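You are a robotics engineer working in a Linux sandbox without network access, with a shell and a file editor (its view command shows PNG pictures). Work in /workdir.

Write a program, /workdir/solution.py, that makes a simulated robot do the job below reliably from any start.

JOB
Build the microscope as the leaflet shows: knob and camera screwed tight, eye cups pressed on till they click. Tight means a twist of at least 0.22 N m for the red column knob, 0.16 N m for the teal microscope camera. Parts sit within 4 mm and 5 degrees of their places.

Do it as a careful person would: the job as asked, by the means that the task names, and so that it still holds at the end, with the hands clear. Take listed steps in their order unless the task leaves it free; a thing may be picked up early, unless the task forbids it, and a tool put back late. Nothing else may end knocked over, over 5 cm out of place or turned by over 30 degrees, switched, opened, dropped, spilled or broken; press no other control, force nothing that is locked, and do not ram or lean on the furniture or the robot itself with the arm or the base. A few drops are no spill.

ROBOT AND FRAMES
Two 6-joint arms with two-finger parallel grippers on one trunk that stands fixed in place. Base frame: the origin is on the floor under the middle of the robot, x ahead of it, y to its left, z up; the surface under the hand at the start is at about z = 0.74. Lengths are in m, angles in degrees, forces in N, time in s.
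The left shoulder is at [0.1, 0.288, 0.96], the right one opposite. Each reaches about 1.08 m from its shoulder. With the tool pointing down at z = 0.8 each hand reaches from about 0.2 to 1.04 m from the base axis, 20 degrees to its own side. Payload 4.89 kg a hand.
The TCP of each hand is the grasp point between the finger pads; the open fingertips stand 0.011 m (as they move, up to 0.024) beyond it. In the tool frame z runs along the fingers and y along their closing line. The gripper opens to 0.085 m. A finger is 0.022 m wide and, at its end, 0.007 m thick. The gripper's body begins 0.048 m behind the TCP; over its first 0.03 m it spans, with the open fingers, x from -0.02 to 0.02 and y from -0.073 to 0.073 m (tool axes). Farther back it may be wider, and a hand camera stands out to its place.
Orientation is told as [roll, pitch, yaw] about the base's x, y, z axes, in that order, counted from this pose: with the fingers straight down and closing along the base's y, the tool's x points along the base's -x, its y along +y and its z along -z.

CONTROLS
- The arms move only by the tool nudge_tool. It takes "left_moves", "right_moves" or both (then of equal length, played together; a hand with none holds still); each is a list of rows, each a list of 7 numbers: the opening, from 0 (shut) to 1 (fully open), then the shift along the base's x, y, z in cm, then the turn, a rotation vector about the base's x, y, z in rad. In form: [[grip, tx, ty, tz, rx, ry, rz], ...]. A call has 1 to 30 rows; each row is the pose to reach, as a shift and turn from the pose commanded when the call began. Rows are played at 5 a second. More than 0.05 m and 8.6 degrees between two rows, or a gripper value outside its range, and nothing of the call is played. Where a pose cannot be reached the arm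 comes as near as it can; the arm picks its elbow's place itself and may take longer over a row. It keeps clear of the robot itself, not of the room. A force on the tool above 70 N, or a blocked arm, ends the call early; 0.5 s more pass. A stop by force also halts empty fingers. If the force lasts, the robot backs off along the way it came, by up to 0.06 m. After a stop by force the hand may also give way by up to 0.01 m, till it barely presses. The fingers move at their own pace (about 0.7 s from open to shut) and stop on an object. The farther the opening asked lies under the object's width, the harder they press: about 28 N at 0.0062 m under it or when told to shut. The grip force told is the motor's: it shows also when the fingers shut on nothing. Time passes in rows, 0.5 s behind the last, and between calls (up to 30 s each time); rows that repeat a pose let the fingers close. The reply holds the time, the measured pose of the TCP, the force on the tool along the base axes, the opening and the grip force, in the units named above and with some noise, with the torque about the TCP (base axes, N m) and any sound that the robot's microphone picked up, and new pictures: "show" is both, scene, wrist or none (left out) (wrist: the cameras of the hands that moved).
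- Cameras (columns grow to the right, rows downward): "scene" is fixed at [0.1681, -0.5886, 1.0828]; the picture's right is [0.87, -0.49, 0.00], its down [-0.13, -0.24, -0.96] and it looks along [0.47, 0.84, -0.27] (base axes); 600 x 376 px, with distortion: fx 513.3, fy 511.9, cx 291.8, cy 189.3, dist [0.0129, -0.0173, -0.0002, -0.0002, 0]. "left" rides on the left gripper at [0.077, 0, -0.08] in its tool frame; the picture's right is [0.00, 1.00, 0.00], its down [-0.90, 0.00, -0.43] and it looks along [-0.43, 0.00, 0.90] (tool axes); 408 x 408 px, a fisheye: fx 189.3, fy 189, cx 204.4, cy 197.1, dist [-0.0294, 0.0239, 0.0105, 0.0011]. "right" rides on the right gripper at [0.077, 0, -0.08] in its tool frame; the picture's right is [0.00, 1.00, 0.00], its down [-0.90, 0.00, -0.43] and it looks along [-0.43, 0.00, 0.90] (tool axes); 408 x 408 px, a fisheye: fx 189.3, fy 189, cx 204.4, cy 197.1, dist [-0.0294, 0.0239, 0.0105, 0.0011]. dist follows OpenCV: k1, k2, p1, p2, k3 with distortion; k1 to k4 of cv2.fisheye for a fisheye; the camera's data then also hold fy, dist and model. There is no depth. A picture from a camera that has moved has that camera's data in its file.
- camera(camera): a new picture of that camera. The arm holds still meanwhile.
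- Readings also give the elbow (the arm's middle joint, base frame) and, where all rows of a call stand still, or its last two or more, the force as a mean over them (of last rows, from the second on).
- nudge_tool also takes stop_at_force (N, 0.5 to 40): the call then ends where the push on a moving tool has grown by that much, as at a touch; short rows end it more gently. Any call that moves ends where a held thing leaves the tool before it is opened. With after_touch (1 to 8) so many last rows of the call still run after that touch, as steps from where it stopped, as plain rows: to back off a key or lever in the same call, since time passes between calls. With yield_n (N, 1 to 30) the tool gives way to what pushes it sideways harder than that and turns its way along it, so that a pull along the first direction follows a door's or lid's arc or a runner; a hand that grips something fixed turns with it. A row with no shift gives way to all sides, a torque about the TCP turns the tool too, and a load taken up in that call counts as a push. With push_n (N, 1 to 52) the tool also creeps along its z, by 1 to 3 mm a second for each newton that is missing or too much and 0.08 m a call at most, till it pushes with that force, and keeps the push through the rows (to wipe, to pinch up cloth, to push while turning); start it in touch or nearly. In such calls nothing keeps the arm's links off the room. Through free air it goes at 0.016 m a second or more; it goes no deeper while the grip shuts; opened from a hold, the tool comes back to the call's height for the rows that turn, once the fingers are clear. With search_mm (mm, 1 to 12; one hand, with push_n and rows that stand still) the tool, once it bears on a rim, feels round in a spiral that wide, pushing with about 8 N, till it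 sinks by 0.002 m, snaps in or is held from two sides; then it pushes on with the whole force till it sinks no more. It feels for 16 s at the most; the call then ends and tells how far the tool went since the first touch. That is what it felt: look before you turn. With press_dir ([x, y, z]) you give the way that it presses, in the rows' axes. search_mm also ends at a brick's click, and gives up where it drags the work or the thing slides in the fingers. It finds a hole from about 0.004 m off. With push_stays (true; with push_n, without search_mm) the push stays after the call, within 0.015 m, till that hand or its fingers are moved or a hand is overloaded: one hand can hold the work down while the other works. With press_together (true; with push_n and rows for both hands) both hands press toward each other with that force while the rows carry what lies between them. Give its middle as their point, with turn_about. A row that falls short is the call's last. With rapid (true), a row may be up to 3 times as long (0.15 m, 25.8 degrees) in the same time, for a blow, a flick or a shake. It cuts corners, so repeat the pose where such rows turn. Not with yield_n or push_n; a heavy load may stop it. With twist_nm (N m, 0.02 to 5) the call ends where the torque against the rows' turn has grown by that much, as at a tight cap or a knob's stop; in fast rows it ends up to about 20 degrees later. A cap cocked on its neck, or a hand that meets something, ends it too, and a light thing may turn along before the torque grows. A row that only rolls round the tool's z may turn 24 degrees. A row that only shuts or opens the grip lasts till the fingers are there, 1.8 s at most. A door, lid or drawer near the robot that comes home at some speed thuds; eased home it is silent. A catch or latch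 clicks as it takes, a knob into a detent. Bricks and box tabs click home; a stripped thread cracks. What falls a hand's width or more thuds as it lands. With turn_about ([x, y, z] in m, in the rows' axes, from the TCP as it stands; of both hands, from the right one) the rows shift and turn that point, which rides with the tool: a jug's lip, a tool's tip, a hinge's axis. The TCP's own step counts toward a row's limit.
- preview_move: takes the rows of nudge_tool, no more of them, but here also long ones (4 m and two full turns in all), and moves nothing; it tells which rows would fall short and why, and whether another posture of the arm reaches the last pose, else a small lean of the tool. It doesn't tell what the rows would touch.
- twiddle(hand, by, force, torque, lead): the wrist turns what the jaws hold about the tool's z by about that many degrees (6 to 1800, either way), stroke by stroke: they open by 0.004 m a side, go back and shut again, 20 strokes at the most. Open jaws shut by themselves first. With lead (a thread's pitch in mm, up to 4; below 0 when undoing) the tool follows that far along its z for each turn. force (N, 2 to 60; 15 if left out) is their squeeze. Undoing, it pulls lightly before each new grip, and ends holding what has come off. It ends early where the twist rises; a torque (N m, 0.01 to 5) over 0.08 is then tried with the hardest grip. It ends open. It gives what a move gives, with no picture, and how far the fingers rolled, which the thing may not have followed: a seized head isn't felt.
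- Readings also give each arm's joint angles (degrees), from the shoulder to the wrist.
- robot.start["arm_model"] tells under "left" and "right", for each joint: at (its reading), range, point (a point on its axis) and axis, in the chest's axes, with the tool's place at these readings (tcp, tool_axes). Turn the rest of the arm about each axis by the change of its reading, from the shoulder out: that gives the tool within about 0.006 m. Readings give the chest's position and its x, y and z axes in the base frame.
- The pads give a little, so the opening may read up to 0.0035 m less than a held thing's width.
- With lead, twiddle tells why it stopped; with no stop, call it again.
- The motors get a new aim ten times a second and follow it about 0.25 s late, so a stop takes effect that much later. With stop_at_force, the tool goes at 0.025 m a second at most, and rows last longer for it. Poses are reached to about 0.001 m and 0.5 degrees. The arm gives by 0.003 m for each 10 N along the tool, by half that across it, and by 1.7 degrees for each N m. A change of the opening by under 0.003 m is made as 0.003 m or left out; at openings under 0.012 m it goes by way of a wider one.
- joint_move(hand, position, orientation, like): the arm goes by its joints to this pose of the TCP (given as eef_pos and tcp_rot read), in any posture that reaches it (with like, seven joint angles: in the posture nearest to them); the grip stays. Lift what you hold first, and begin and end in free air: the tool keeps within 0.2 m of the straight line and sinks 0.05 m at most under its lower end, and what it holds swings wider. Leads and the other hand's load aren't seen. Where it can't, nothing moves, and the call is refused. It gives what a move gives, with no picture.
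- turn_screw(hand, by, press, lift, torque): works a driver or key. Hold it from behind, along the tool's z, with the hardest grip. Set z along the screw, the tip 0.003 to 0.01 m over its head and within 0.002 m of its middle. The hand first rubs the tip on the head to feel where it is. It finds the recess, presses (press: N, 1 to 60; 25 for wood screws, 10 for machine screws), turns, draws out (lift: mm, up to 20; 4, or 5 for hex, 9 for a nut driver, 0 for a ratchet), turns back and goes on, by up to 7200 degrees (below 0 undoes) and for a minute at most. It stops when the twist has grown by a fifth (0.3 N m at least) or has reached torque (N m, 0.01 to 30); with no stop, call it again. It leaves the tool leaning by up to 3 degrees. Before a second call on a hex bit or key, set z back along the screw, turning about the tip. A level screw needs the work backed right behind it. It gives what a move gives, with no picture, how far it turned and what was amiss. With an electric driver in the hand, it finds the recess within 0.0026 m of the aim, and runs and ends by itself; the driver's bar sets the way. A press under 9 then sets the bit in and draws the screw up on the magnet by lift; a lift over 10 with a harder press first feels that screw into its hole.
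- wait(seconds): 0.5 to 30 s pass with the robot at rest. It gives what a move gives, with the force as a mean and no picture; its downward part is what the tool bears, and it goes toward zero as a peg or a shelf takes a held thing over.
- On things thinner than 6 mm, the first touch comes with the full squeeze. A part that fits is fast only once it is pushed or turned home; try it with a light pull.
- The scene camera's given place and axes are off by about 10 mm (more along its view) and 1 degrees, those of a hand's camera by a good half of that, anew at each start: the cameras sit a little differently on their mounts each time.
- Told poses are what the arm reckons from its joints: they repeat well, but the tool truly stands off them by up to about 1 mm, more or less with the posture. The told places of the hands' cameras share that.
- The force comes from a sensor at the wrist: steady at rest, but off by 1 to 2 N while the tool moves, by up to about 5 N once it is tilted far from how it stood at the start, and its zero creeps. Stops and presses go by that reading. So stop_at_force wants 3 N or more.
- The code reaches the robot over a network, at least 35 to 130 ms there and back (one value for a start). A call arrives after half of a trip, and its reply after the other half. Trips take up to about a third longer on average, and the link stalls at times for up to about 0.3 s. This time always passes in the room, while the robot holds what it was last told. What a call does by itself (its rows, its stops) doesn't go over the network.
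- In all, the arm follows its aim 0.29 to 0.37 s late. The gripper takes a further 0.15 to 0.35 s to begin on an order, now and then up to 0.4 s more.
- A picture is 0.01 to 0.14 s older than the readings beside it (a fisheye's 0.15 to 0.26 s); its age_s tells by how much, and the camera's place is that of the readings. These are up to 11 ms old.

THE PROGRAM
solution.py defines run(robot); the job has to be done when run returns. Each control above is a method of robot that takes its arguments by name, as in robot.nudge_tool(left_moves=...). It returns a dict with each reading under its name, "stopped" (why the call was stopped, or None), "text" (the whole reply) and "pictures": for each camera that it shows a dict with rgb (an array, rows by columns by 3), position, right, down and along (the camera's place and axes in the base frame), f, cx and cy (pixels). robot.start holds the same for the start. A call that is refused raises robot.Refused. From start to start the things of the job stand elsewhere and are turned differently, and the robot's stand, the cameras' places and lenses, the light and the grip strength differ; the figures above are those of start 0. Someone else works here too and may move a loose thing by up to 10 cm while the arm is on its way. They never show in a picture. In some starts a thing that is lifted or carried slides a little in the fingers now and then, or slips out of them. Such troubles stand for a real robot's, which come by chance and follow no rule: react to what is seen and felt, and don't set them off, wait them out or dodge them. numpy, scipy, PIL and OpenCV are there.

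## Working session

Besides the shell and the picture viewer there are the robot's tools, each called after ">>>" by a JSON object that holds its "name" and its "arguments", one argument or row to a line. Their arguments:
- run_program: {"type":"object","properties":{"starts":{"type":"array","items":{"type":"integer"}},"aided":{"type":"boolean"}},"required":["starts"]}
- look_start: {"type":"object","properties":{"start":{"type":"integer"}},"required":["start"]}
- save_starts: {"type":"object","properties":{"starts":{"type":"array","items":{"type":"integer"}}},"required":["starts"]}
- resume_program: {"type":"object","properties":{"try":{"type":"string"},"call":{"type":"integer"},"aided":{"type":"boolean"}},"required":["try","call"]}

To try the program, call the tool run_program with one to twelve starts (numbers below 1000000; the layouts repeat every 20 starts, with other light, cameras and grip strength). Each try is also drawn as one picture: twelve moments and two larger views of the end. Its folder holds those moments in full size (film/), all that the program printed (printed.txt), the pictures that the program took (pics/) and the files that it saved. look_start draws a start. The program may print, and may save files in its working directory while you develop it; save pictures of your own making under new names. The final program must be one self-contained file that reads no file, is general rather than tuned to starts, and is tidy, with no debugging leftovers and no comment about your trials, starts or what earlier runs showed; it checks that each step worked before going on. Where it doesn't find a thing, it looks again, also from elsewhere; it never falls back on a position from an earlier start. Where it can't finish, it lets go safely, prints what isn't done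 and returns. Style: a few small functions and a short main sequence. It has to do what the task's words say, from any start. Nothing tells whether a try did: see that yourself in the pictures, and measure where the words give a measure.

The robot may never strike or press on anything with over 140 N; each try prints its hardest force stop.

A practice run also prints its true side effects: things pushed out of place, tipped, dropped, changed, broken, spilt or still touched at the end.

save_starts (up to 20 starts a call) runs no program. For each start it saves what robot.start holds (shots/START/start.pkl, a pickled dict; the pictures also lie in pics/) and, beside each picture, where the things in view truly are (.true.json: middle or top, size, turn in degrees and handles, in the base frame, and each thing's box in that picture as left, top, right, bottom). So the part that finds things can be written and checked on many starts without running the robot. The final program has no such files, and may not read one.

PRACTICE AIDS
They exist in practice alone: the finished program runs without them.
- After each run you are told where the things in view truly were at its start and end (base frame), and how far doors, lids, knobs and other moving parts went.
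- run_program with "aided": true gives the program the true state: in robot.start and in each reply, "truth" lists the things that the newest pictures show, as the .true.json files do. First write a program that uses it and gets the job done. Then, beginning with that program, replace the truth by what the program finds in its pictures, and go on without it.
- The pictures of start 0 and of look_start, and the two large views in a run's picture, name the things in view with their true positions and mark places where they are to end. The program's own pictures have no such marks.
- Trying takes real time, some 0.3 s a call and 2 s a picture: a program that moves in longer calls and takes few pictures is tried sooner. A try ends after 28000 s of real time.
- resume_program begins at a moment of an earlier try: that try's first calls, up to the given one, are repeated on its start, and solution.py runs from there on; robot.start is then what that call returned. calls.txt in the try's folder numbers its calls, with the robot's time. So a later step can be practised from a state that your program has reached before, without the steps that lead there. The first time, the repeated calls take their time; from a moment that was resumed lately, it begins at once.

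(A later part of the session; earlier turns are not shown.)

```bash
cd /workdir && cat src/m6_task.py src/m7_main.py
```

```text
# ---------------------------------------------------------------- taking and carrying parts

def line(start, end, step):
    """Poses from one pose to another, no more than a step apart, with a rest at the end."""
    gap, origin = difference(start, end), start[:3, 3]
    count = int(max(norm(gap[:3]) / step, norm(gap[3:]) / 5)) + 1
    return [shift(*origin) @ motion(gap * min(1, k / count)) @ shift(*-origin) @ start for k in range(1, count + 2)]


def slide(arm, goal, step=20, **options):
    return arm.play(line(arm.pose, goal, step), **options)


def grip(arm, opening):
    arm.opening = opening
    arm.play([arm.pose] * 2)


def see_part(world, view, part):
    """Fit a part on the bench to a close view; mark it as missing if it matches badly, or better somewhere near."""
    others = [other for other in world.things if other is not part]
    match = locate(part, [view], others)
    part.missing = match.share < 0.68 * part.usual
    if slant(part.pose) < 1 and part.pose[2, 3] < TABLE + 1:
        chart = Chart([view], mat_of(world.bench), part.pose[:3, 3], 60)
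        rival = Thing(part.name, next(chart.guesses(probes_of(part.name, SAME), others, period_of(part.name, SAME)))[1])
        count = locate(rival, [view], others).count
        part.missing |= count > (2 if part in world.confirmed else 1.3) * match.count
        log("rival", count, match.count, difference(part.pose, rival.pose))  #D
    return match


def approach(world, plan):
    """Check a part and its neighbours from close by; tell the tool's pose for the grasp."""
    arm, grasp, part = plan.arm, plan.grasp, plan.part
    part.pose, arm.opening, arm.grasp = plan.source, grasp.ajar, grasp
    world.go(arm, part.pose @ grasp.tool @ shift(z=-BACK))
    view = arm.look()
    match = see_part(world, view, part)
    log("before grasp", match.share, difference(plan.source, part.pose)); snap(world, view, "pre")  #D
    if part in world.confirmed and match.share < 0.68 * part.usual:
        part.pose, part.missing = plan.source, match.share < 0.2
    world.inspect(view)
    if any(thing.missing for thing in world.things) or turn_by_hole(view, part):
        raise Trouble("something is not as it was")
    slide(arm, part.pose @ grasp.tool @ shift(z=20 - BACK))
    return part.pose @ grasp.tool


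def draw_nearer(world, plan):
    """Hook a part by a hole and draw it along the bench."""
    arm, tool = plan.arm, approach(world, plan)
    slide(arm, shift(z=8) @ tool, stop_at_force=6)
    slide(arm, shift(z=-6) @ tool, 2, stop_at_force=4)
    log("touch", difference(tool, arm.pose), feel(arm))  #D
    pressed = shift(z=-2) @ arm.pose
    arm.play([pressed] * 3 + line(pressed, shift(*(plan.target - plan.source)[:3, 3]) @ pressed, 4))
    log("dragged", difference(tool, arm.pose), feel(arm), heard(arm))  #D
    slide(arm, LIFT @ arm.pose)
    plan.part.pose, plan.part.missing = plan.target, True


def take(world, plan):
    arm, grasp, part, tool = plan.arm, plan.grasp, plan.part, approach(world, plan)
    blocked = slide(arm, tool, stop_at_force=6)
    if not blocked:
        grip(arm, SQUEEZE.get(part.name, 0))
    log("gripped", blocked, arm.width, arm.read("grip_force"), feel(arm), difference(arm.pose, tool))  #D
    if blocked or abs(arm.width - grasp.width) > 3.8:
        grip(arm, grasp.ajar)
        slide(arm, tool @ shift(z=-BACK))
        part.missing = True
        raise Trouble(f"the hand did not get hold of the {part.name}")
    arm.load, arm.hold, arm.source = part, inv(arm.pose) @ part.pose, part.pose


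def see_hold(arm, view):
    """Find how the load sits in the hand: as it was gripped, unless it has clearly slid down or sagged."""
    part, gripped = arm.load, arm.pose @ arm.hold
    slid, pads = Thing(part.name, gripped), arm.pose @ shift(z=tip_length(arm.width) - 6) @ DOWN @ turn("y", -arm.grasp.tilt)
    starts = [pads @ shift(z=-z) @ turn("y", sag) @ inv(pads) @ gripped for z, sag in ((0, 0), (5, 0), (0, 6), (0, -6))]
    loose = refit(slid, [view], [], starts, (0, 1, 5, 0, 6, 1), (5, 3, 2, 1.5), pads)
    firm = refit(part, [view], [], [gripped], (2, 1, 0, 0, 0, 0), (3, 2, 1.5), arm.pose)
    log("hold", firm.share, firm.count, difference(SAME, inv(arm.pose) @ part.pose @ inv(arm.hold))[:2], "loose", loose.share, loose.count, difference(SAME, inv(arm.pose) @ slid.pose @ inv(arm.hold)), arm.width, "SLID" * bool(loose.count > 1.3 * firm.count))  #D
    if loose.count > 1.3 * firm.count:
        part.pose = slid.pose
    arm.hold = inv(arm.pose) @ part.pose


def height(arm, seat):
    return (inv(seat) @ arm.pose @ arm.hold)[2, 3]


def lower(arm, seat, z, step, force):
    """Move the load along its seat's axis to a height, or till it bears; tell the height that it got to."""
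    slide(arm, shift(*(z - height(arm, seat)) * seat[:3, 2]) @ arm.pose, step, stop_at_force=force)
    log("lower", z, "at", difference(SAME, inv(seat) @ arm.pose @ arm.hold), feel(arm), heard(arm)[:30])  #D
    return height(arm, seat)


def release(arm, opening):
    part, arm.load = arm.load, None
    part.pose = arm.pose @ arm.hold
    grip(arm, opening)
    slide(arm, arm.pose @ shift(z=-BACK))


def set_down(world, arm, spot):
    """Put the load on the bench."""
    part = arm.load
    world.go(arm, LIFT @ spot @ inv(arm.hold))
    view = arm.look()
    see_hold(arm, view)
    snap(world, view, "carry")  #D
    slide(arm, shift(z=18) @ spot @ inv(arm.hold))
    slide(arm, shift(z=-8) @ spot @ inv(arm.hold), 2, stop_at_force=4)
    log("lowered", difference(spot, arm.pose @ arm.hold), feel(arm))  #D
    release(arm, arm.grasp.ajar)
    part.pose, view = spot, arm.look()
    match = see_part(world, view, part)
    log("set down", match.share, part.missing, difference(spot, part.pose)); snap(world, view, "down")  #D


# ---------------------------------------------------------------- fitting parts

# A part, the part that takes it, its seat in that one's frame, and how deep it goes in.
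Step = namedtuple("Step", "part host seat depth")
STEPS = [Step("heat pad", "base", shift(0, -35, 18), 17), Step("board holder", "base", shift(0, -35, 26), 9),
         *pair(lambda s: Step("jaw", "board holder", shift(28 * s), 12)),
         Step("long spacer", "base", shift(0, 75, 48), 140), Step("ring light", "base", shift(0, 12, 88), 100),
         Step("focus arm", "base", shift(0, 15, 116), 72), Step("short spacer", "base", shift(0, 75, 166), 22),
         Step("knob", "base", shift(0, 75, 188), 12), Step("zoom body", "focus arm", shift(0, -50, -15), 33),
         Step("head", "zoom body", shift(0, -5.3, 74.3), 10),
         *pair(lambda s: Step("eyepiece", "head", tube_mouth(s) @ shift(z=-20), 20)),
         *[Step("eye cup", "eyepiece", shift(z=43), 6)] * 2,
         Step("adapter", "head", shift(0, 23.3, 31.5), 20), Step("camera", "adapter", shift(z=37.3), 6)]
HOVER = 16

# The opening to hold a soft part with, so that it stays round.
SQUEEZE = {"eye cup": 31.5}

# The twist that counts as tight, the twist to stop at, the push to turn with, and how much deeper to grip for that.
# The adapter is loose in its tube: only a firm push, with the camera deep in the hand, keeps it from turning along.
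Thread = namedtuple("Thread", "tight limit push sink")
THREADS = {"knob": Thread(0.27, 0.33, 3, 0), "camera": Thread(0.19, 0.21, 38, 30)}


def aim(world, arm, host, seat, depth):
    """Bring the load over its seat, by what the camera shows of both; tell the seat's pose."""
    world.go(arm, host.pose @ seat @ shift(z=depth + HOVER) @ inv(arm.hold))
    view, base = arm.look(), world.built[0]
    before = host.pose  #D
    see_hold(arm, view)
    match = locate(base, [view], world.things, (2, 2, 0, 0, 0, 1), (3, 2, 1.5), riders=world.built)
    log("stack", match.share, difference(SAME, inv(before) @ host.pose)); snap(world, view, "hover")  #D
    if match.share < 0.2 and base not in world.confirmed:
        base.missing = True
        raise Trouble("the microscope is not where it was")
    if host is not base:
        match = locate(host, [view], world.things, (0.5, 0.5, 0, 0, 0, 0.5), (2, 1.5), host.pose)
        log("host", match.share, difference(SAME, inv(before) @ host.pose))  #D
    for z in depth + HOVER - 2, depth + 2:
        slide(arm, host.pose @ seat @ shift(z=z) @ inv(arm.hold), 6)
    return host.pose @ seat


def insert(arm, seat, depth):
    """Slide the load home, feeling round wherever it catches."""
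    level = depth
    for _ in range(3):
        if level > 24:
            lower(arm, seat, level - 4, 1, 8)
        if lower(arm, seat, -3, 1 if level < 24 else 3, 8) < 2.4:
            return True
        arm.play([arm.pose] * 3, push_n=8, search_mm=3, press_dir=(-seat[:3, 2]).tolist())
        level = height(arm, seat)
        log("search", difference(SAME, inv(seat) @ arm.pose @ arm.hold), feel(arm), heard(arm))  #D
    return level < np.clip(depth / 3, 4, 10)


def roll(arm, degrees, step, **options):
    """Turn the hand about its own axis, clockwise as seen from behind it."""
    angles = np.linspace(0, degrees, int(abs(degrees) / step) + 2)[1:]
    return arm.send([np.r_[0, 0, 0, arm.pose[:3, 2] * angle] for angle in angles], **options)


def regrip(arm, seat, sink):
    """Open the hand, turn it back by whole quarter turns and grip again, that much deeper than at first."""
    level, above = max(0.5, height(arm, seat)), (seat @ arm.grasp.tool)[:3, 3]
    grip(arm, 62)
    slide(arm, shift(*above + [0, 0, level] - arm.pose[:3, 3]) @ arm.pose)
    roll(arm, -90 * ((165 - arm.posture(arm.pose)[5]) // 90), 22)
    slide(arm, shift(*above + [0, 0, level - sink] - arm.pose[:3, 3]) @ arm.pose)
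    grip(arm, 0)
    arm.hold = shift(z=-sink) @ inv(arm.grasp.tool)


def screw(arm, seat, thread):
    """Run the load down its thread stroke by stroke, and tighten it."""
    lower(arm, seat, -1, 1, 4)
    push, stopped = 3, None
    for stroke in range(24):
        zero, room = arm.read("torque")[2], min(arm.posture(arm.pose)[5] + 160, 330)
        if stopped:
            stopped = roll(arm, 32, 2.5, push_n=push, twist_nm=thread.limit)
            twist = abs(arm.read("torque")[2] - zero)
            log("tighten", twist, height(arm, seat), arm.posture(arm.pose)[5], feel(arm), arm.width, heard(arm)[:60])  #D
            if (stopped or twist > thread.tight) and height(arm, seat) < 3:
                return True
            stopped = twist > 0.12
        else:
            stopped = roll(arm, room, 12, push_n=push, twist_nm=0.15)
            log("stroke", difference(SAME, inv(seat) @ arm.pose @ arm.hold)[:3], arm.posture(arm.pose)[5], feel(arm), arm.width, heard(arm)[:60])  #D
        push = thread.push if stroke else 3
        regrip(arm, seat, thread.sink if stroke else 0)
    return False


def square_up(world, arm, seat):
    """Turn the camera, with the adapter under it, till its socket lies as in the leaflet."""
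    regrip(arm, seat, 0)
    view, socket = arm.look(), Thing("socket", arm.pose @ arm.hold)
    snap(world, view, "socket")  #D
    match = refit(socket, [view], [], [socket.pose, socket.pose @ turn("z", 90)], (2, 2, 0, 0, 0, 0), (3, 2))
    log("socket", match.share, difference(world.built[0].pose, socket.pose))  #D
    roll(arm, difference(world.built[0].pose, socket.pose)[5] % 180, 8)


def clicked(world):
    """Whether one more eye cup has been heard to snap on than are fitted."""
    return sum(arm.snaps for arm in world.arms) > sum(thing.name == "eye cup" for thing in world.built)


def take_off(arm, cup, seat):
    """Take an eye cup off again, to turn it over: its ends look alike, but only one of them snaps on."""
    grip(arm, arm.grasp.ajar)
    slide(arm, seat @ arm.grasp.tool, stop_at_force=6)
    grip(arm, SQUEEZE[cup.name])
    arm.load, arm.hold, arm.source = cup, inv(arm.pose) @ seat @ turnover(cup.name), arm.source @ turnover(cup.name)
    slide(arm, shift(*2 * HOVER * seat[:3, 2]) @ arm.pose, 4)


def press(world, arm, cup, seat):
    """Press an eye cup on with a fingertip on either side of its rim, till it snaps."""
    start, axis, lean = arm.pose, seat[:3, 2], arm.pose[:3, 0] @ seat[:3, 2]
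    touch = shift(*seat[:3, 3] + 15.8 * axis - start[:3, 3]) @ start @ shift(11 * np.sign(lean.round(1)), 0, -tip_length(26))
    arm.opening = 26
    slide(arm, touch @ shift(z=-30))
    for force in 20, 25:
        slide(arm, shift(*6 * axis) @ touch)
        slide(arm, shift(*-14 * axis) @ touch, 1.5, stop_at_force=force)
        log("press", force, (inv(seat) @ arm.pose)[:3, 3] - (inv(seat) @ touch)[:3, 3], feel(arm))  #D
        cup.missing = (arm.pose - touch)[:3, 3] @ axis < -8
        if cup.missing or clicked(world):
            break
    slide(arm, start)
    if cup.missing:
        raise Trouble("the eye cup is not on its eyepiece")
    if not clicked(world):
        take_off(arm, cup, seat)
        raise Trouble("the eye cup did not click")


def look_at_seat(world, views, part, seat):
    """The pose of a part on its seat, if the pictures show it there, though perhaps only loosely."""
    start = seat @ turn("z", difference(SAME, inv(seat) @ part.pose)[5])
    trial, others = Thing(part.name, start), set(world.things) - {part}
    match = refit(trial, views, others, [start, start @ shift(z=6)], (1, 1, 3, 2, 2, 2), (4, 3, 2, 1.5), start)
    log("on seat", len(views), match.share, difference(SAME, inv(start) @ trial.pose))  #D
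    return trial.pose if match.share > (0.36 if len(views) == 1 else 0.28) else None


def sits_right(world, views, part, seat):
    pose = look_at_seat(world, views, part, seat)
    return pose is not None and (inv(seat) @ pose)[2, 3] < 5 and slant(inv(seat) @ pose) < 4.5


def seat_views(world, step, seat):
    return circle(world, seat[:3, 3] + [0, 0, step.depth + 110], 0)


def fit_load(world, arm, step, seat):
    """Put the load that hovers over its seat home, let go of it and look whether it stays."""
    part = arm.load
    if part.name in THREADS:
        if not screw(arm, seat, THREADS[part.name]):
            release(arm, arm.grasp.ajar)
            raise Defeat(f"the {part.name} did not get tight")
        if part.name == "camera":
            square_up(world, arm, seat)
    elif not (lower(arm, seat, -5, 1, 6) < 3.5 if part.name == "eye cup" else insert(arm, seat, step.depth)):
        lower(arm, seat, step.depth + HOVER, 4, 15)
        raise Trouble(f"the {part.name} did not go in")
    release(arm, arm.grasp.ajar)
    if part.name == "eye cup":
        press(world, arm, part, seat)
    part.pose, views = shift(*seat[:3, 3] - part.pose[:3, 3]) @ part.pose, [arm.look()]
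    snap(world, views[0], "post")  #D
    if not sits_right(world, views, part, seat) and not sits_right(world, views + seat_views(world, step, seat), part, seat):
        part.missing = True
        raise Trouble(f"the {part.name} does not sit right")
    before = part.pose  #D
    match = locate(part, views, world.things, (1, 1, 0.3, 0.5, 0.5, 1), (3, 2, 1.5), part.pose)
    log("released", match.share, difference(SAME, inv(before) @ part.pose))  #D
    world.built.append(part)
    world.inspect(views[0])


def host_of(world, step):
    hosts = [thing for thing in world.built if thing.name == step.host]
    host = hosts[sum(thing.name == step.part for thing in world.built) % len(hosts)]
    if FOLDS.get(host.name) == 2 and abs(difference(host.pose, world.built[0].pose)[5]) > 90:
        host.pose = host.pose @ turn("z", 180)
    return host


def is_at(part, seat, depth):
    x, y, z = (inv(seat) @ part.pose)[:3, 3]
    return np.hypot(x, y) < 5 and -5 < z < depth + 4


def is_propped(world, part):
    """Whether a part touches another loose one."""
    return world.gap(at_height(apply(part.pose, part.points), 0), [part, *world.room, *world.built]) < 2


def choose(world, step, seat, stuck):
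    """The plan for a step. A part that is on its seat already comes first; one that is stuck gets room first."""
    parts = [part for part in world.named(step.part) if part not in world.built]
    parts = [part for part in parts if is_at(part, seat, step.depth)] or parts
    stuck = stuck and any(is_propped(world, part) for part in parts)
    for planner in [plan_clearing] * stuck + [make_plan, plan_clearing, plan_hooking]:
        plan = cheapest(*(planner(world, part, seat, step.depth + HOVER, part.name in THREADS) for part in parts))
        if plan.arm:
            log("plan", plan.cost, plan.arm.name, plan.part.name, difference(DOWN, plan.grasp.tool), plan.grasp.width, "FERRY" * plan.ferry, slant(plan.source), slant(plan.target))  #D
            return plan
    raise Defeat(f"the {step.part} is out of reach")


def carry_out(world, step, plan, host):
    """Fit a step's part, or bring a part to a better spot."""
    if not plan.grasp.width:
        return draw_nearer(world, plan)
    take(world, plan)
    if is_at(plan.part, plan.target, step.depth) and not plan.ferry:
        return fit_load(world, plan.arm, step, plan.target)
    slide(plan.arm, LIFT @ plan.arm.pose)
    if plan.ferry:
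        return set_down(world, plan.arm, plan.target)
    return fit_load(world, plan.arm, step, aim(world, plan.arm, host, inv(host.pose) @ plan.target, step.depth))


def tidy(world, step, seat):
    """Put back what a hand still holds, free the hands and find what is missing."""
    for arm in world.arms:
        if arm.load:
            set_down(world, arm, arm.source)
        elif arm.grasp and world.clearance(arm, [arm.pose])[1] < 2:
            grip(arm, arm.grasp.ajar)
            slide(arm, arm.pose @ shift(z=-BACK))
    while thing := next((thing for thing in world.things if thing.missing), None):
        thing.missing, wanted = False, thing.name == step.part
        world.confirmed.add(thing)
        near = wanted and norm((thing.pose - seat)[:2, 3]) < 60
        if near and (pose := look_at_seat(world, seat_views(world, step, seat), thing, seat)) is not None:
            thing.pose = pose
        elif not find_again(world, thing) and wanted:
            raise Defeat(f"the {thing.name} is not to be found")


def build(world, step):
    """Do one step of the leaflet, in several attempts if need be."""
    count, world.confirmed, world.tried = len(world.built), set(), []
    for attempt in range(16):
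        checkpoint(world, "==== " + step.part)  #D
        try:
            tidy(world, step, host_of(world, step).pose @ step.seat)
            host = host_of(world, step)
            plan = choose(world, step, host.pose @ step.seat, attempt % 4 == 3)
            world.tried += [(plan.arm, pose @ plan.grasp.tool @ turn("z", angle))
                            for pose in (plan.source, plan.target) for angle in (0, 180)]
            carry_out(world, step, plan, host)
        except Trouble as trouble:
            log("TROUBLE", trouble)  #D
            print(f"{step.part}: {trouble}")
        if len(world.built) > count:
            return
    raise Defeat(f"the {step.part} could not be fitted")


# ---------------------------------------------------------------- the job

def clear_off(world):
    """Put down what the hands hold, and draw them away."""
    for arm in world.arms:
        with contextlib.suppress(Trouble):
            if arm.load:
                set_down(world, arm, arm.source)
        with contextlib.suppress(Trouble):
            world.park(arm)


def run(robot):
    world = World(robot)
    try:
        survey(world)
        for step in STEPS:
            build(world, step)
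        print("The microscope is built.")
    except (Defeat, Trouble, robot.Refused) as reason:
        print(f"Stopped, as {reason}. Not fitted:", ", ".join(step.part for step in STEPS[max(0, len(world.built) - 1):]))
    clear_off(world)
```

```bash
cd /workdir && cat src/m1_geo.py src/m1b_parts.py src/m2_view.py src/m2b_fit.py
```

```text
"""Build the microscope of the leaflet. Lengths are in mm, angles in degrees, poses are 4 x 4 matrices."""
import contextlib
import functools
import itertools
from collections import namedtuple

import cv2
import numpy as np
from numpy.linalg import inv, norm
from scipy.optimize import least_squares
from scipy.spatial import ConvexHull
from scipy.spatial.transform import Rotation

TABLE = 740.0
SAME = np.eye(4)
DOWN = np.diag([-1.0, 1, -1, 1])


class Trouble(Exception):
    """Something did not work out, but may at another attempt."""


class Defeat(Exception):
    """The job cannot be finished."""


# ---------------------------------------------------------------- poses and solids

def shift(x=0, y=0, z=0):
    pose = np.eye(4)
    pose[:3, 3] = x, y, z
    return pose


def turn(axis, degrees):
    i, j = {"x": (1, 2), "y": (2, 0), "z": (0, 1)}[axis]
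    pose = np.eye(4)
    pose[i, i] = pose[j, j] = np.cos(np.radians(degrees))
    pose[j, i] = np.sin(np.radians(degrees))
    pose[i, j] = -pose[j, i]
    return pose


def motion(six):
    """The pose of a shift and a rotation vector."""
    pose = shift(*six[:3])
    pose[:3, :3] = Rotation.from_rotvec(six[3:], degrees=True).as_matrix()
    return pose


def difference(start, end):
    """The shift and the rotation vector from one pose to another, in the base's axes."""
    rotation = Rotation.from_matrix(end[:3, :3] @ start[:3, :3].T)
    return np.r_[end[:3, 3] - start[:3, 3], rotation.as_rotvec(degrees=True)]


def slant(pose):
    """The angle between a pose's z and the vertical."""
    return np.degrees(np.arccos(np.clip(pose[2, 2], -1, 1)))


def apply(pose, points):
    return points @ pose[:3, :3].T + pose[:3, 3]


def rect(width, depth, radius=0.0, x=0.0, y=0.0):
    return x, y, width / 2, depth / 2, radius


def disc(diameter, x=0.0, y=0.0):
    return rect(diameter, diameter, diameter / 2, x, y)


Prism = namedtuple("Prism", "outline bottom top colour holes at bevel", defaults=((), SAME, 0.0))


def outline_distance(outline, points):
    x, y, a, b, r = outline
    u, v = np.abs(points[..., 0] - x) - a + r, np.abs(points[..., 1] - y) - b + r
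    return np.hypot(np.maximum(u, 0), np.maximum(v, 0)) + np.minimum(np.maximum(u, v), 0) - r


def distance(shape, points):
    """The signed distance of points from a list of prisms."""
    nearest = np.inf
    for prism in shape:
        local = apply(inv(prism.at), points)
        side = outline_distance(prism.outline, local)
        for hole in prism.holes:
            side = np.maximum(side, -outline_distance(hole, local))
        end = np.maximum(prism.bottom - local[..., 2], local[..., 2] - prism.top)
        outside = np.hypot(np.maximum(side, 0), np.maximum(end, 0))
        nearest = np.minimum(nearest, outside + np.minimum(np.maximum(side, end), 0))
    return nearest


def rim(outline, step):
    """Points round an outline, and their outward normals."""
    x, y, a, b, r = outline
    points, normals = [], []
    for normal in np.array([[1.0, 0], [0, 1], [-1, 0], [0, -1]]):
        tangent = np.array([-normal[1], normal[0]])
        half = abs(tangent @ [a, b]) - r
        along = spread(-half, half, step)
        points.append(normal * [a, b] + np.outer(along, tangent))
        normals.append(np.tile(normal, (len(along), 1)))
        arc = spread(0, r * np.pi / 2, step) / max(r, 1e-9)
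        normals.append(np.outer(np.cos(arc), normal) + np.outer(np.sin(arc), tangent))
        points.append((normal + tangent) * [a - r, b - r] + r * normals[-1])
    return np.vstack(points) + [x, y], np.vstack(normals)


def spread(low, high, step):
    count = int((high - low) / step + 0.5)
    return low + (np.arange(count) + 0.5) / max(count, 1) * (high - low)


def at_height(points, z):
    return np.c_[points, np.full(len(points), z)]


# ---------------------------------------------------------------- the parts, each with z = 0 at its foot

def pair(make):
    return [make(1), make(-1)]


def side_knobs(diameter, y, z, inner, outer):
    return pair(lambda s: Prism(disc(diameter), inner, outer, "black", at=shift(0, y, z) @ turn("y", 90 * s), bevel=0.5))


def tube_mouth(side):
    return shift(31 * side, -28.6, 52.7) @ turn("x", 30)


SHAPES = {
    "base": [Prism(rect(170.2, 220.2, 14.7), 0, 18, "grey", bevel=1), Prism(rect(49.5, 49.5, 2, 0, 75), 18, 48, "grey"),
             Prism(rect(24.6, 24.6, 0.5, 0, 75), 48, 187.6, "metal"), Prism(disc(5.7, 0, 75), 187.6, 200, "metal"),
             *pair(lambda s: Prism(disc(5.4, 50 * s, -35), 18, 35, "metal"))],
    "heat pad": [Prism(rect(119.7, 49.9, 3.5), 0, 8, "white", pair(lambda s: disc(6.2, 50 * s)))],
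    "board holder": [Prism(rect(119.4, 49.7, 3), 0, 11.8, "blue",
                           pair(lambda s: disc(6.4, 50 * s)) + pair(lambda s: rect(16.7, 40.8, 0, 28 * s)))],
    "jaw": [Prism(rect(15.5, 39.7), 0, 19, "beige"), Prism(rect(9.9, 39.7), 19, 24.8, "beige")],
    "long spacer": [Prism(rect(35.8, 35.8, 3), 0, 40, "black", [rect(25.7, 25.7)])],
    "short spacer": [Prism(rect(35.8, 35.8, 3), 0, 22, "black", [rect(25.7, 25.7)])],
    "ring light": [Prism(rect(39.6, 39.6, 3, 0, 63), 0, 27.8, "black", [rect(25.4, 25.4, 0, 0, 63)]),
                   Prism(disc(72, 0, -47), 0, 11.3, "black", [disc(46.2, 0, -47)]),
                   Prism(rect(28.2, 64, 0, 0, 17), 0, 9, "black"), Prism(disc(8, 0, 14.7), 9, 9.1, "red")],
    "focus arm": [Prism(rect(55.8, 164, 4), 0, 18, "white", [rect(44.7, 48.7, 0, 0, -50), rect(25.5, 25.5, 0, 0, 60)]),
                  Prism(rect(44, 73.8, 4, 0, 45), 18, 50, "white", [rect(25.5, 25.5, 0, 0, 60)]),
                  *side_knobs(28.6, 26, 34, 22, 36.3)],
    "knob": [Prism(disc(33.5), 0, 16.5, "red", bevel=0.5)],
    "zoom body": [Prism(rect(52, 56, 3), 33, 74.3, "white", bevel=0.7), Prism(rect(35.8, 39.7), 74.3, 84, "metal"),
                  Prism(rect(43.6, 47.6), 14.3, 33, "black"), Prism(disc(36.3), 0, 14.3, "black"),
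                  *side_knobs(24.6, 0, 54.3, 26, 34.6), *pair(lambda s: Prism(disc(14, 9 * s), 84, 84.1, "glass"))],
    "head": [Prism(rect(55.7, 63.9, 3, 0, 7.2), 0, 28.5, "white"),
             Prism(disc(29.6, 0, 23.3), 28.5, 52, "black", [disc(25, 0, 23.3)]),
             *pair(lambda s: Prism(disc(29.6), -23.7, 0, "black", [disc(25)], tube_mouth(s))),
             *pair(lambda s: Prism(disc(34), -36, -23.7, "white", (), tube_mouth(s)))],
    "eyepiece": [Prism(disc(22.4), 0, 20, "metal"), Prism(disc(29.7), 20, 39.5, "black"),
                 Prism(disc(30), 33.7, 35.9, "metal"), Prism(disc(25.8), 39.5, 48.5, "black"),
                 Prism(disc(18), 48.5, 48.6, "glass")],
    "eye cup": [Prism(disc(33.8), 0, 14.8, "black", [disc(27.4)])],
    "adapter": [Prism(disc(22.5), 0, 20.5, "metal"), Prism(disc(30.3), 20.5, 37.3, "metal"),
                Prism(disc(22.7), 37.3, 43, "metal"), Prism(disc(15.6), 43, 43.1, "glass")],
    "camera": [Prism(rect(37.5, 37.5, 2), 6, 38, "teal", bevel=0.6), Prism(disc(31), 0, 6, "black")],
    "socket": [Prism(rect(14.5, 5), 38, 38.1, "black")],
    "leaflet": [Prism(rect(421, 190), 0, 2, "white"),
                Prism(rect(421, 2), 0, 335, "white", at=shift(0, -94) @ turn("x", -28.6))],
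    "power supply": [Prism(rect(106, 180, 3), 0, 138, "slate")],
}


# ---------------------------------------------------------------- pictures

CAMERA = shift(77, 0, -80) @ turn("y", -25.45) @ turn("z", 90)


class View:
    """A picture of a hand's fisheye camera; its place follows the arm's calibration."""

    def __init__(self, arm, picture):
        self.arm, self.tool, self.width, self.lens, self.rgb = arm, arm.pose, arm.width, picture, picture["rgb"]
        self.smooth = cv2.GaussianBlur(self.rgb.astype(np.float32), (0, 0), 0.6) + 1

    @property
    def pose(self):
        return self.tool @ CAMERA @ motion(self.arm.mount)

    def bend(self, angle):
        return angle * np.polyval([*self.lens["dist"][::-1], 1], angle * angle)

    def project(self, points):
        local = apply(inv(self.pose), points)
        radius = np.hypot(local[..., 0], local[..., 1]) + 1e-9
        flat = local[..., :2] * (self.bend(np.arctan2(radius, local[..., 2])) / radius)[..., None]
        return flat * [self.lens["f"], self.lens["fy"]] + [self.lens["cx"], self.lens["cy"]]

    def rays(self, pixels):
        """Directions of pixels, in the camera's axes."""
        flat = (pixels - [self.lens["cx"], self.lens["cy"]]) / [self.lens["f"], self.lens["fy"]]
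        radius, angles = norm(flat, axis=-1, keepdims=True) + 1e-9, np.linspace(0, 1.6, 2000)
        angle = np.interp(radius, self.bend(angles), angles)
        return np.concatenate([flat / radius * np.sin(angle), np.cos(angle)], -1)

    def open_area(self):
        """The pixels that show neither the lens's rim nor the hand itself."""
        rays = self.rays(np.indices(self.rgb.shape[1::-1]).T).astype(np.float32)
        hand = hand_balls(self.width)
        centres = apply(inv(self.pose) @ self.tool, hand[:, :3])
        area = (rays[..., 2] > 0.46) & (rays[..., 1] < 0.75)
        for centre, radius in zip(centres, hand[:, 3] + 1.5):
            if norm(centre) > radius + 35:
                area &= rays @ centre.astype(np.float32) < np.sqrt(centre @ centre - radius ** 2)
        return area


def sample(image, pixels, how=cv2.INTER_LINEAR):
    return cv2.remap(image, pixels.astype(np.float32), None, how)


def calibrate(arm, views):
    """Find how the camera sits on the hand, from the features that its pictures share."""
    sift, features, matches = cv2.SIFT_create(1500, contrastThreshold=0.02, enable_precise_upscale=True), [], []
    for view in views:
        grey = cv2.cvtColor(view.rgb, cv2.COLOR_RGB2GRAY)
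        points, codes = sift.detectAndCompute(grey, cv2.erode(view.open_area.astype(np.uint8), np.ones((9, 9))))
        features.append((view, view.rays(np.array([point.pt for point in points])), codes))
    for (one, rays1, codes1), (two, rays2, codes2) in itertools.combinations(features, 2):
        best = [a for a, b in cv2.BFMatcher().knnMatch(codes1, codes2, k=2) if a.distance < 0.7 * b.distance]
        matches.append((one, rays1[[m.queryIdx for m in best]], two, rays2[[m.trainIdx for m in best]]))

    def errors(mount):
        arm.mount, gaps = mount, [mount / [8, 8, 12, 0.6, 0.6, 0.6] / 3]
        for one, rays1, two, rays2 in matches:
            a, b, line = rays1 @ one.pose[:3, :3].T, rays2 @ two.pose[:3, :3].T, two.pose[:3, 3] - one.pose[:3, 3]
            scale = np.hypot(norm(np.cross(a, line), axis=1), norm(np.cross(b, line), axis=1))
            gaps.append(one.lens["f"] * (np.cross(a, b) @ line) / scale)
        return np.concatenate(gaps)

    for scale in (3, 1, 0.4):
        arm.mount = least_squares(errors, arm.mount, loss="cauchy", f_scale=scale).x
    return errors(arm.mount)


# ---------------------------------------------------------------- fitting shapes to edges

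class Thing:
    """A shape at a pose. How well pictures usually match it depends on its colours and on the light."""

    def __init__(self, name, pose, shape=None):
        self.name, self.pose, self.shape, self.missing, self.usual = name, pose, shape or SHAPES[name], False, 0.4
        self.points = rim_points(self.shape, 8)
        self.radius = norm(self.points, axis=1).max()


def rim_points(shape, step):
    return np.vstack([apply(p.at, at_height(rim(p.outline, step)[0], z))
                      for p in shape for z in (p.bottom, (p.bottom + p.top) / 2, p.top)])


def edges(shape, eye, step):
    """Points and directions of a shape's rims, and of its contours as seen from the eye."""
    points, tangents = [], []
    for prism in shape:
        local, found = apply(inv(prism.at), eye), []
        for outline, bevel in [(prism.outline, prism.bevel)] + [(hole, 0) for hole in prism.holes]:
            ring, normals = rim(outline, step)
            for z in {prism.bottom + bevel, prism.top - bevel}:
                found.append((at_height(ring - bevel * normals, z), at_height(normals @ [[0, 1], [-1, 0]], 0)))
        x, y, a, b, r = prism.outline
        heights = spread(prism.bottom, prism.top, step)
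        for corner, side in itertools.product(np.array([[1, 1], [1, -1], [-1, 1], [-1, -1]]), (1, -1)):
            centre = corner * [a - r, b - r] + [x, y]
            sight = local[:2] - centre
            angle = np.arctan2(sight[1], sight[0]) + side * np.arccos(min(1, r / norm(sight)))
            normal = np.array([np.cos(angle), np.sin(angle)])
            if (normal * corner > 0).all() and norm(sight) > r:
                found.append((np.c_[np.tile(centre + r * normal, (len(heights), 1)), heights],
                              np.tile([0, 0, 1.0], (len(heights), 1))))
        points += [apply(prism.at, p) for p, _ in found]
        tangents += [t @ prism.at[:3, :3].T for _, t in found]
    return np.vstack(points), np.vstack(tangents)


def crossing(outline, eye, rays, grow):
    """Where rays enter and leave an outline."""
    x, y, a, b, r = outline
    angles = np.arange(24) * np.pi / 12
    normals = np.c_[np.cos(angles), np.sin(angles)]
    speed = rays[:, :2] @ normals.T + 1e-12
    at = (np.abs(normals) @ [a - r, b - r] + r + grow + normals @ ([x, y] - eye[:2])) / speed
    return np.where(speed < 0, at, -np.inf).max(1), np.where(speed > 0, at, np.inf).min(1)


def hidden(thing, eye, points, grow):
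    """Which points lie behind a thing that is grown by so much."""
    covered = np.zeros(len(points), bool)
    sights, centre = points - eye, thing.pose[:3, 3] - eye
    near = np.flatnonzero(norm(np.cross(sights, centre), axis=1) < (thing.radius + 5) * norm(sights, axis=1))
    for prism in thing.shape if len(near) else ():
        back, more = inv(thing.pose @ prism.at), grow - prism.bevel
        origin, rays = apply(back, eye), sights[near] @ back[:3, :3].T + 1e-12
        ends = (np.array([[prism.bottom - more], [prism.top + more]]) - origin[2]) / rays[:, 2]
        enter, leave = crossing(prism.outline, origin, rays, more)
        enter, leave = np.maximum(enter, ends.min(0)).clip(0), np.minimum(leave, ends.max(0)).clip(None, 1)
        hit = (enter < leave) & (prism.top - prism.bottom + 2 * more > 0)
        for hole in prism.holes:
            first, last = crossing(hole, origin, rays, -more)
            hit &= (first > enter) | (last < leave)
        covered[near] |= hit
    return covered


def seek(image, pixels, normals, reach):
    """The offset and the strength of the edge next to each pixel, along its normal."""
    steps = np.arange(-reach - 1, reach + 1.1, 0.5)
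    lines = pixels[:, None] + normals[:, None] * steps[:, None]
    profile = sum(sample(image, lines + k * (normals @ [[0, 1], [-1, 0]])[:, None], cv2.INTER_CUBIC) for k in (-1, 0, 1))
    slope = norm(profile[:, 2:] - profile[:, :-2], axis=2) / 3
    before, middle, after, steps = slope[:, :-2], slope[:, 1:-1], slope[:, 2:], steps[2:-2]
    merit = middle * (middle >= before) * (middle > after) * np.exp(-(steps / reach) ** 2)
    best = np.arange(len(pixels)), merit.argmax(1)
    bend = np.minimum(before - 2 * middle + after, -1e-6)[best]
    found = merit[best] > 0
    return found * (steps[best[1]] + 0.25 * (before - after)[best] / bend), found * middle[best]


Marks = namedtuple("Marks", "view thing points pixels normals weights")

# The share of the expected edge points that pictures bear out, and their number.
Match = namedtuple("Match", "share count")


def measure(view, thing, others, reach):
    """Pair the visible edges of a thing with edges in a picture."""
    eye = view.pose[:3, 3]
    grain = norm(eye - thing.pose[:3, 3]) / view.lens["f"]
    points, tangents = edges(thing.shape, apply(inv(thing.pose), eye), max(1.5, 2.5 * grain))
    places = apply(thing.pose, points)
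    seen = sample(view.open_area.astype(np.uint8), view.project(places)[None], cv2.INTER_NEAREST)[0] > 0
    for other in others:
        seen[seen] = ~hidden(other, eye, places[seen], -0.4 if other is thing else 1.0)
    if seen.sum() < 8:
        return None
    pixels = view.project(places[seen])
    normals = (view.project(apply(thing.pose, points + 0.1 * tangents)[seen]) - pixels) @ [[0, 1], [-1, 0]]
    normals /= norm(normals, axis=1, keepdims=True) + 1e-9
    offsets, strengths = seek(view.smooth, pixels, normals, reach)
    return Marks(view, thing, points[seen], pixels + normals * offsets[:, None], normals, ((strengths - 3) / 12).clip(0, 1))


def misfit(marks):
    return ((marks.view.project(apply(marks.thing.pose, marks.points)) - marks.pixels) * marks.normals).sum(1)


def fit(pairs, others, assign, spreads, reaches):
    """Adjust the numbers that assign() takes till the things match their views."""
    values, spreads = np.zeros(len(spreads)), np.array(spreads, float)
    for reach in reaches:
        assign(values)
        marks = list(filter(None, (measure(view, thing, others, reach) for view, thing in pairs)))
        if not marks:
            return Match(0.0, 0.0)
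        weights, slopes = np.concatenate([m.weights for m in marks]), []
        for nudge in np.vstack([np.diag(spreads) * 1e-3, 0 * spreads]):
            assign(values + nudge)
            slopes.append(np.concatenate([misfit(m) for m in marks]))
        errors, step = slopes.pop(), np.zeros(len(values))
        slopes = (np.array(slopes) - errors) * 1e3
        for _ in range(8):
            trusted = slopes * weights / (1 + ((errors + step @ slopes) / (reach / 4)) ** 2) ** 2
            step = -np.linalg.solve(trusted @ slopes.T + np.eye(len(values)), trusted @ errors + values / spreads)
        values += step * spreads
    assign(values)
    borne = weights * (np.abs(errors + step @ slopes) < 0.8)
    return Match(borne.sum() / (len(borne) + 10), borne.sum())


FLAT, ANYHOW = (10, 10, 0, 0, 0, 10), (8, 8, 8, 12, 12, 12)


def locate(thing, views, others, spreads=FLAT, reaches=(5, 3, 2, 1.5), about=None, riders=()):
    """Fit a thing's pose. The spreads tell how far it may shift and turn in the axes of about, or in level ones."""
    about = shift(*thing.pose[:3, 3]) if about is None else about
    free, relative = np.flatnonzero(spreads), {each: inv(about) @ each.pose for each in (thing, *riders)}

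    def assign(values):
        moved = about @ motion(values @ np.eye(6)[free])
        for each, pose in relative.items():
            each.pose = moved @ pose

    return fit(list(itertools.product(views, relative)), {thing, *others}, assign, np.array(spreads)[free], reaches)


def refit(thing, views, others, starts, *options):
    """Fit a thing from several starts, and keep the pose that most edges bear out."""
    results = []
    for thing.pose in starts:
        results.append((locate(thing, views, others, *options), thing.pose))
    match, thing.pose = max(results, key=lambda result: result[0].count)
    return match


def in_sight(view, thing, others):
    """The share of a thing that a view should show."""
    places = apply(thing.pose, thing.points)
    seen = sample(view.open_area.astype(np.uint8), view.project(places)[None], cv2.INTER_NEAREST)[0] > 0
    for other in set(others) - {thing}:
        seen[seen] = ~hidden(other, view.pose[:3, 3], places[seen], 2)
    return seen.mean()


def adjust(arm, views, things, others):
    """Fit how the camera sits on the hand, together with the places of things that stand on the bench."""
    mount, poses = arm.mount, [thing.pose for thing in things]

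    def assign(values):
        arm.mount = mount + values[:6]
        for thing, pose, (x, y, yaw) in zip(things, poses, values[6:].reshape(-1, 3)):
            thing.pose = pose @ shift(x, y) @ turn("z", yaw)

    pairs = [(view, thing) for view in views for thing in others
             if view.arm is arm and norm(view.pose[:3, 3] - thing.pose[:3, 3]) < 520]
    return fit(pairs, others, assign, [2, 2, 3, 0.2, 0.2, 0.2] + [5] * 3 * len(things), (2.5, 1.5, 1.5))
```

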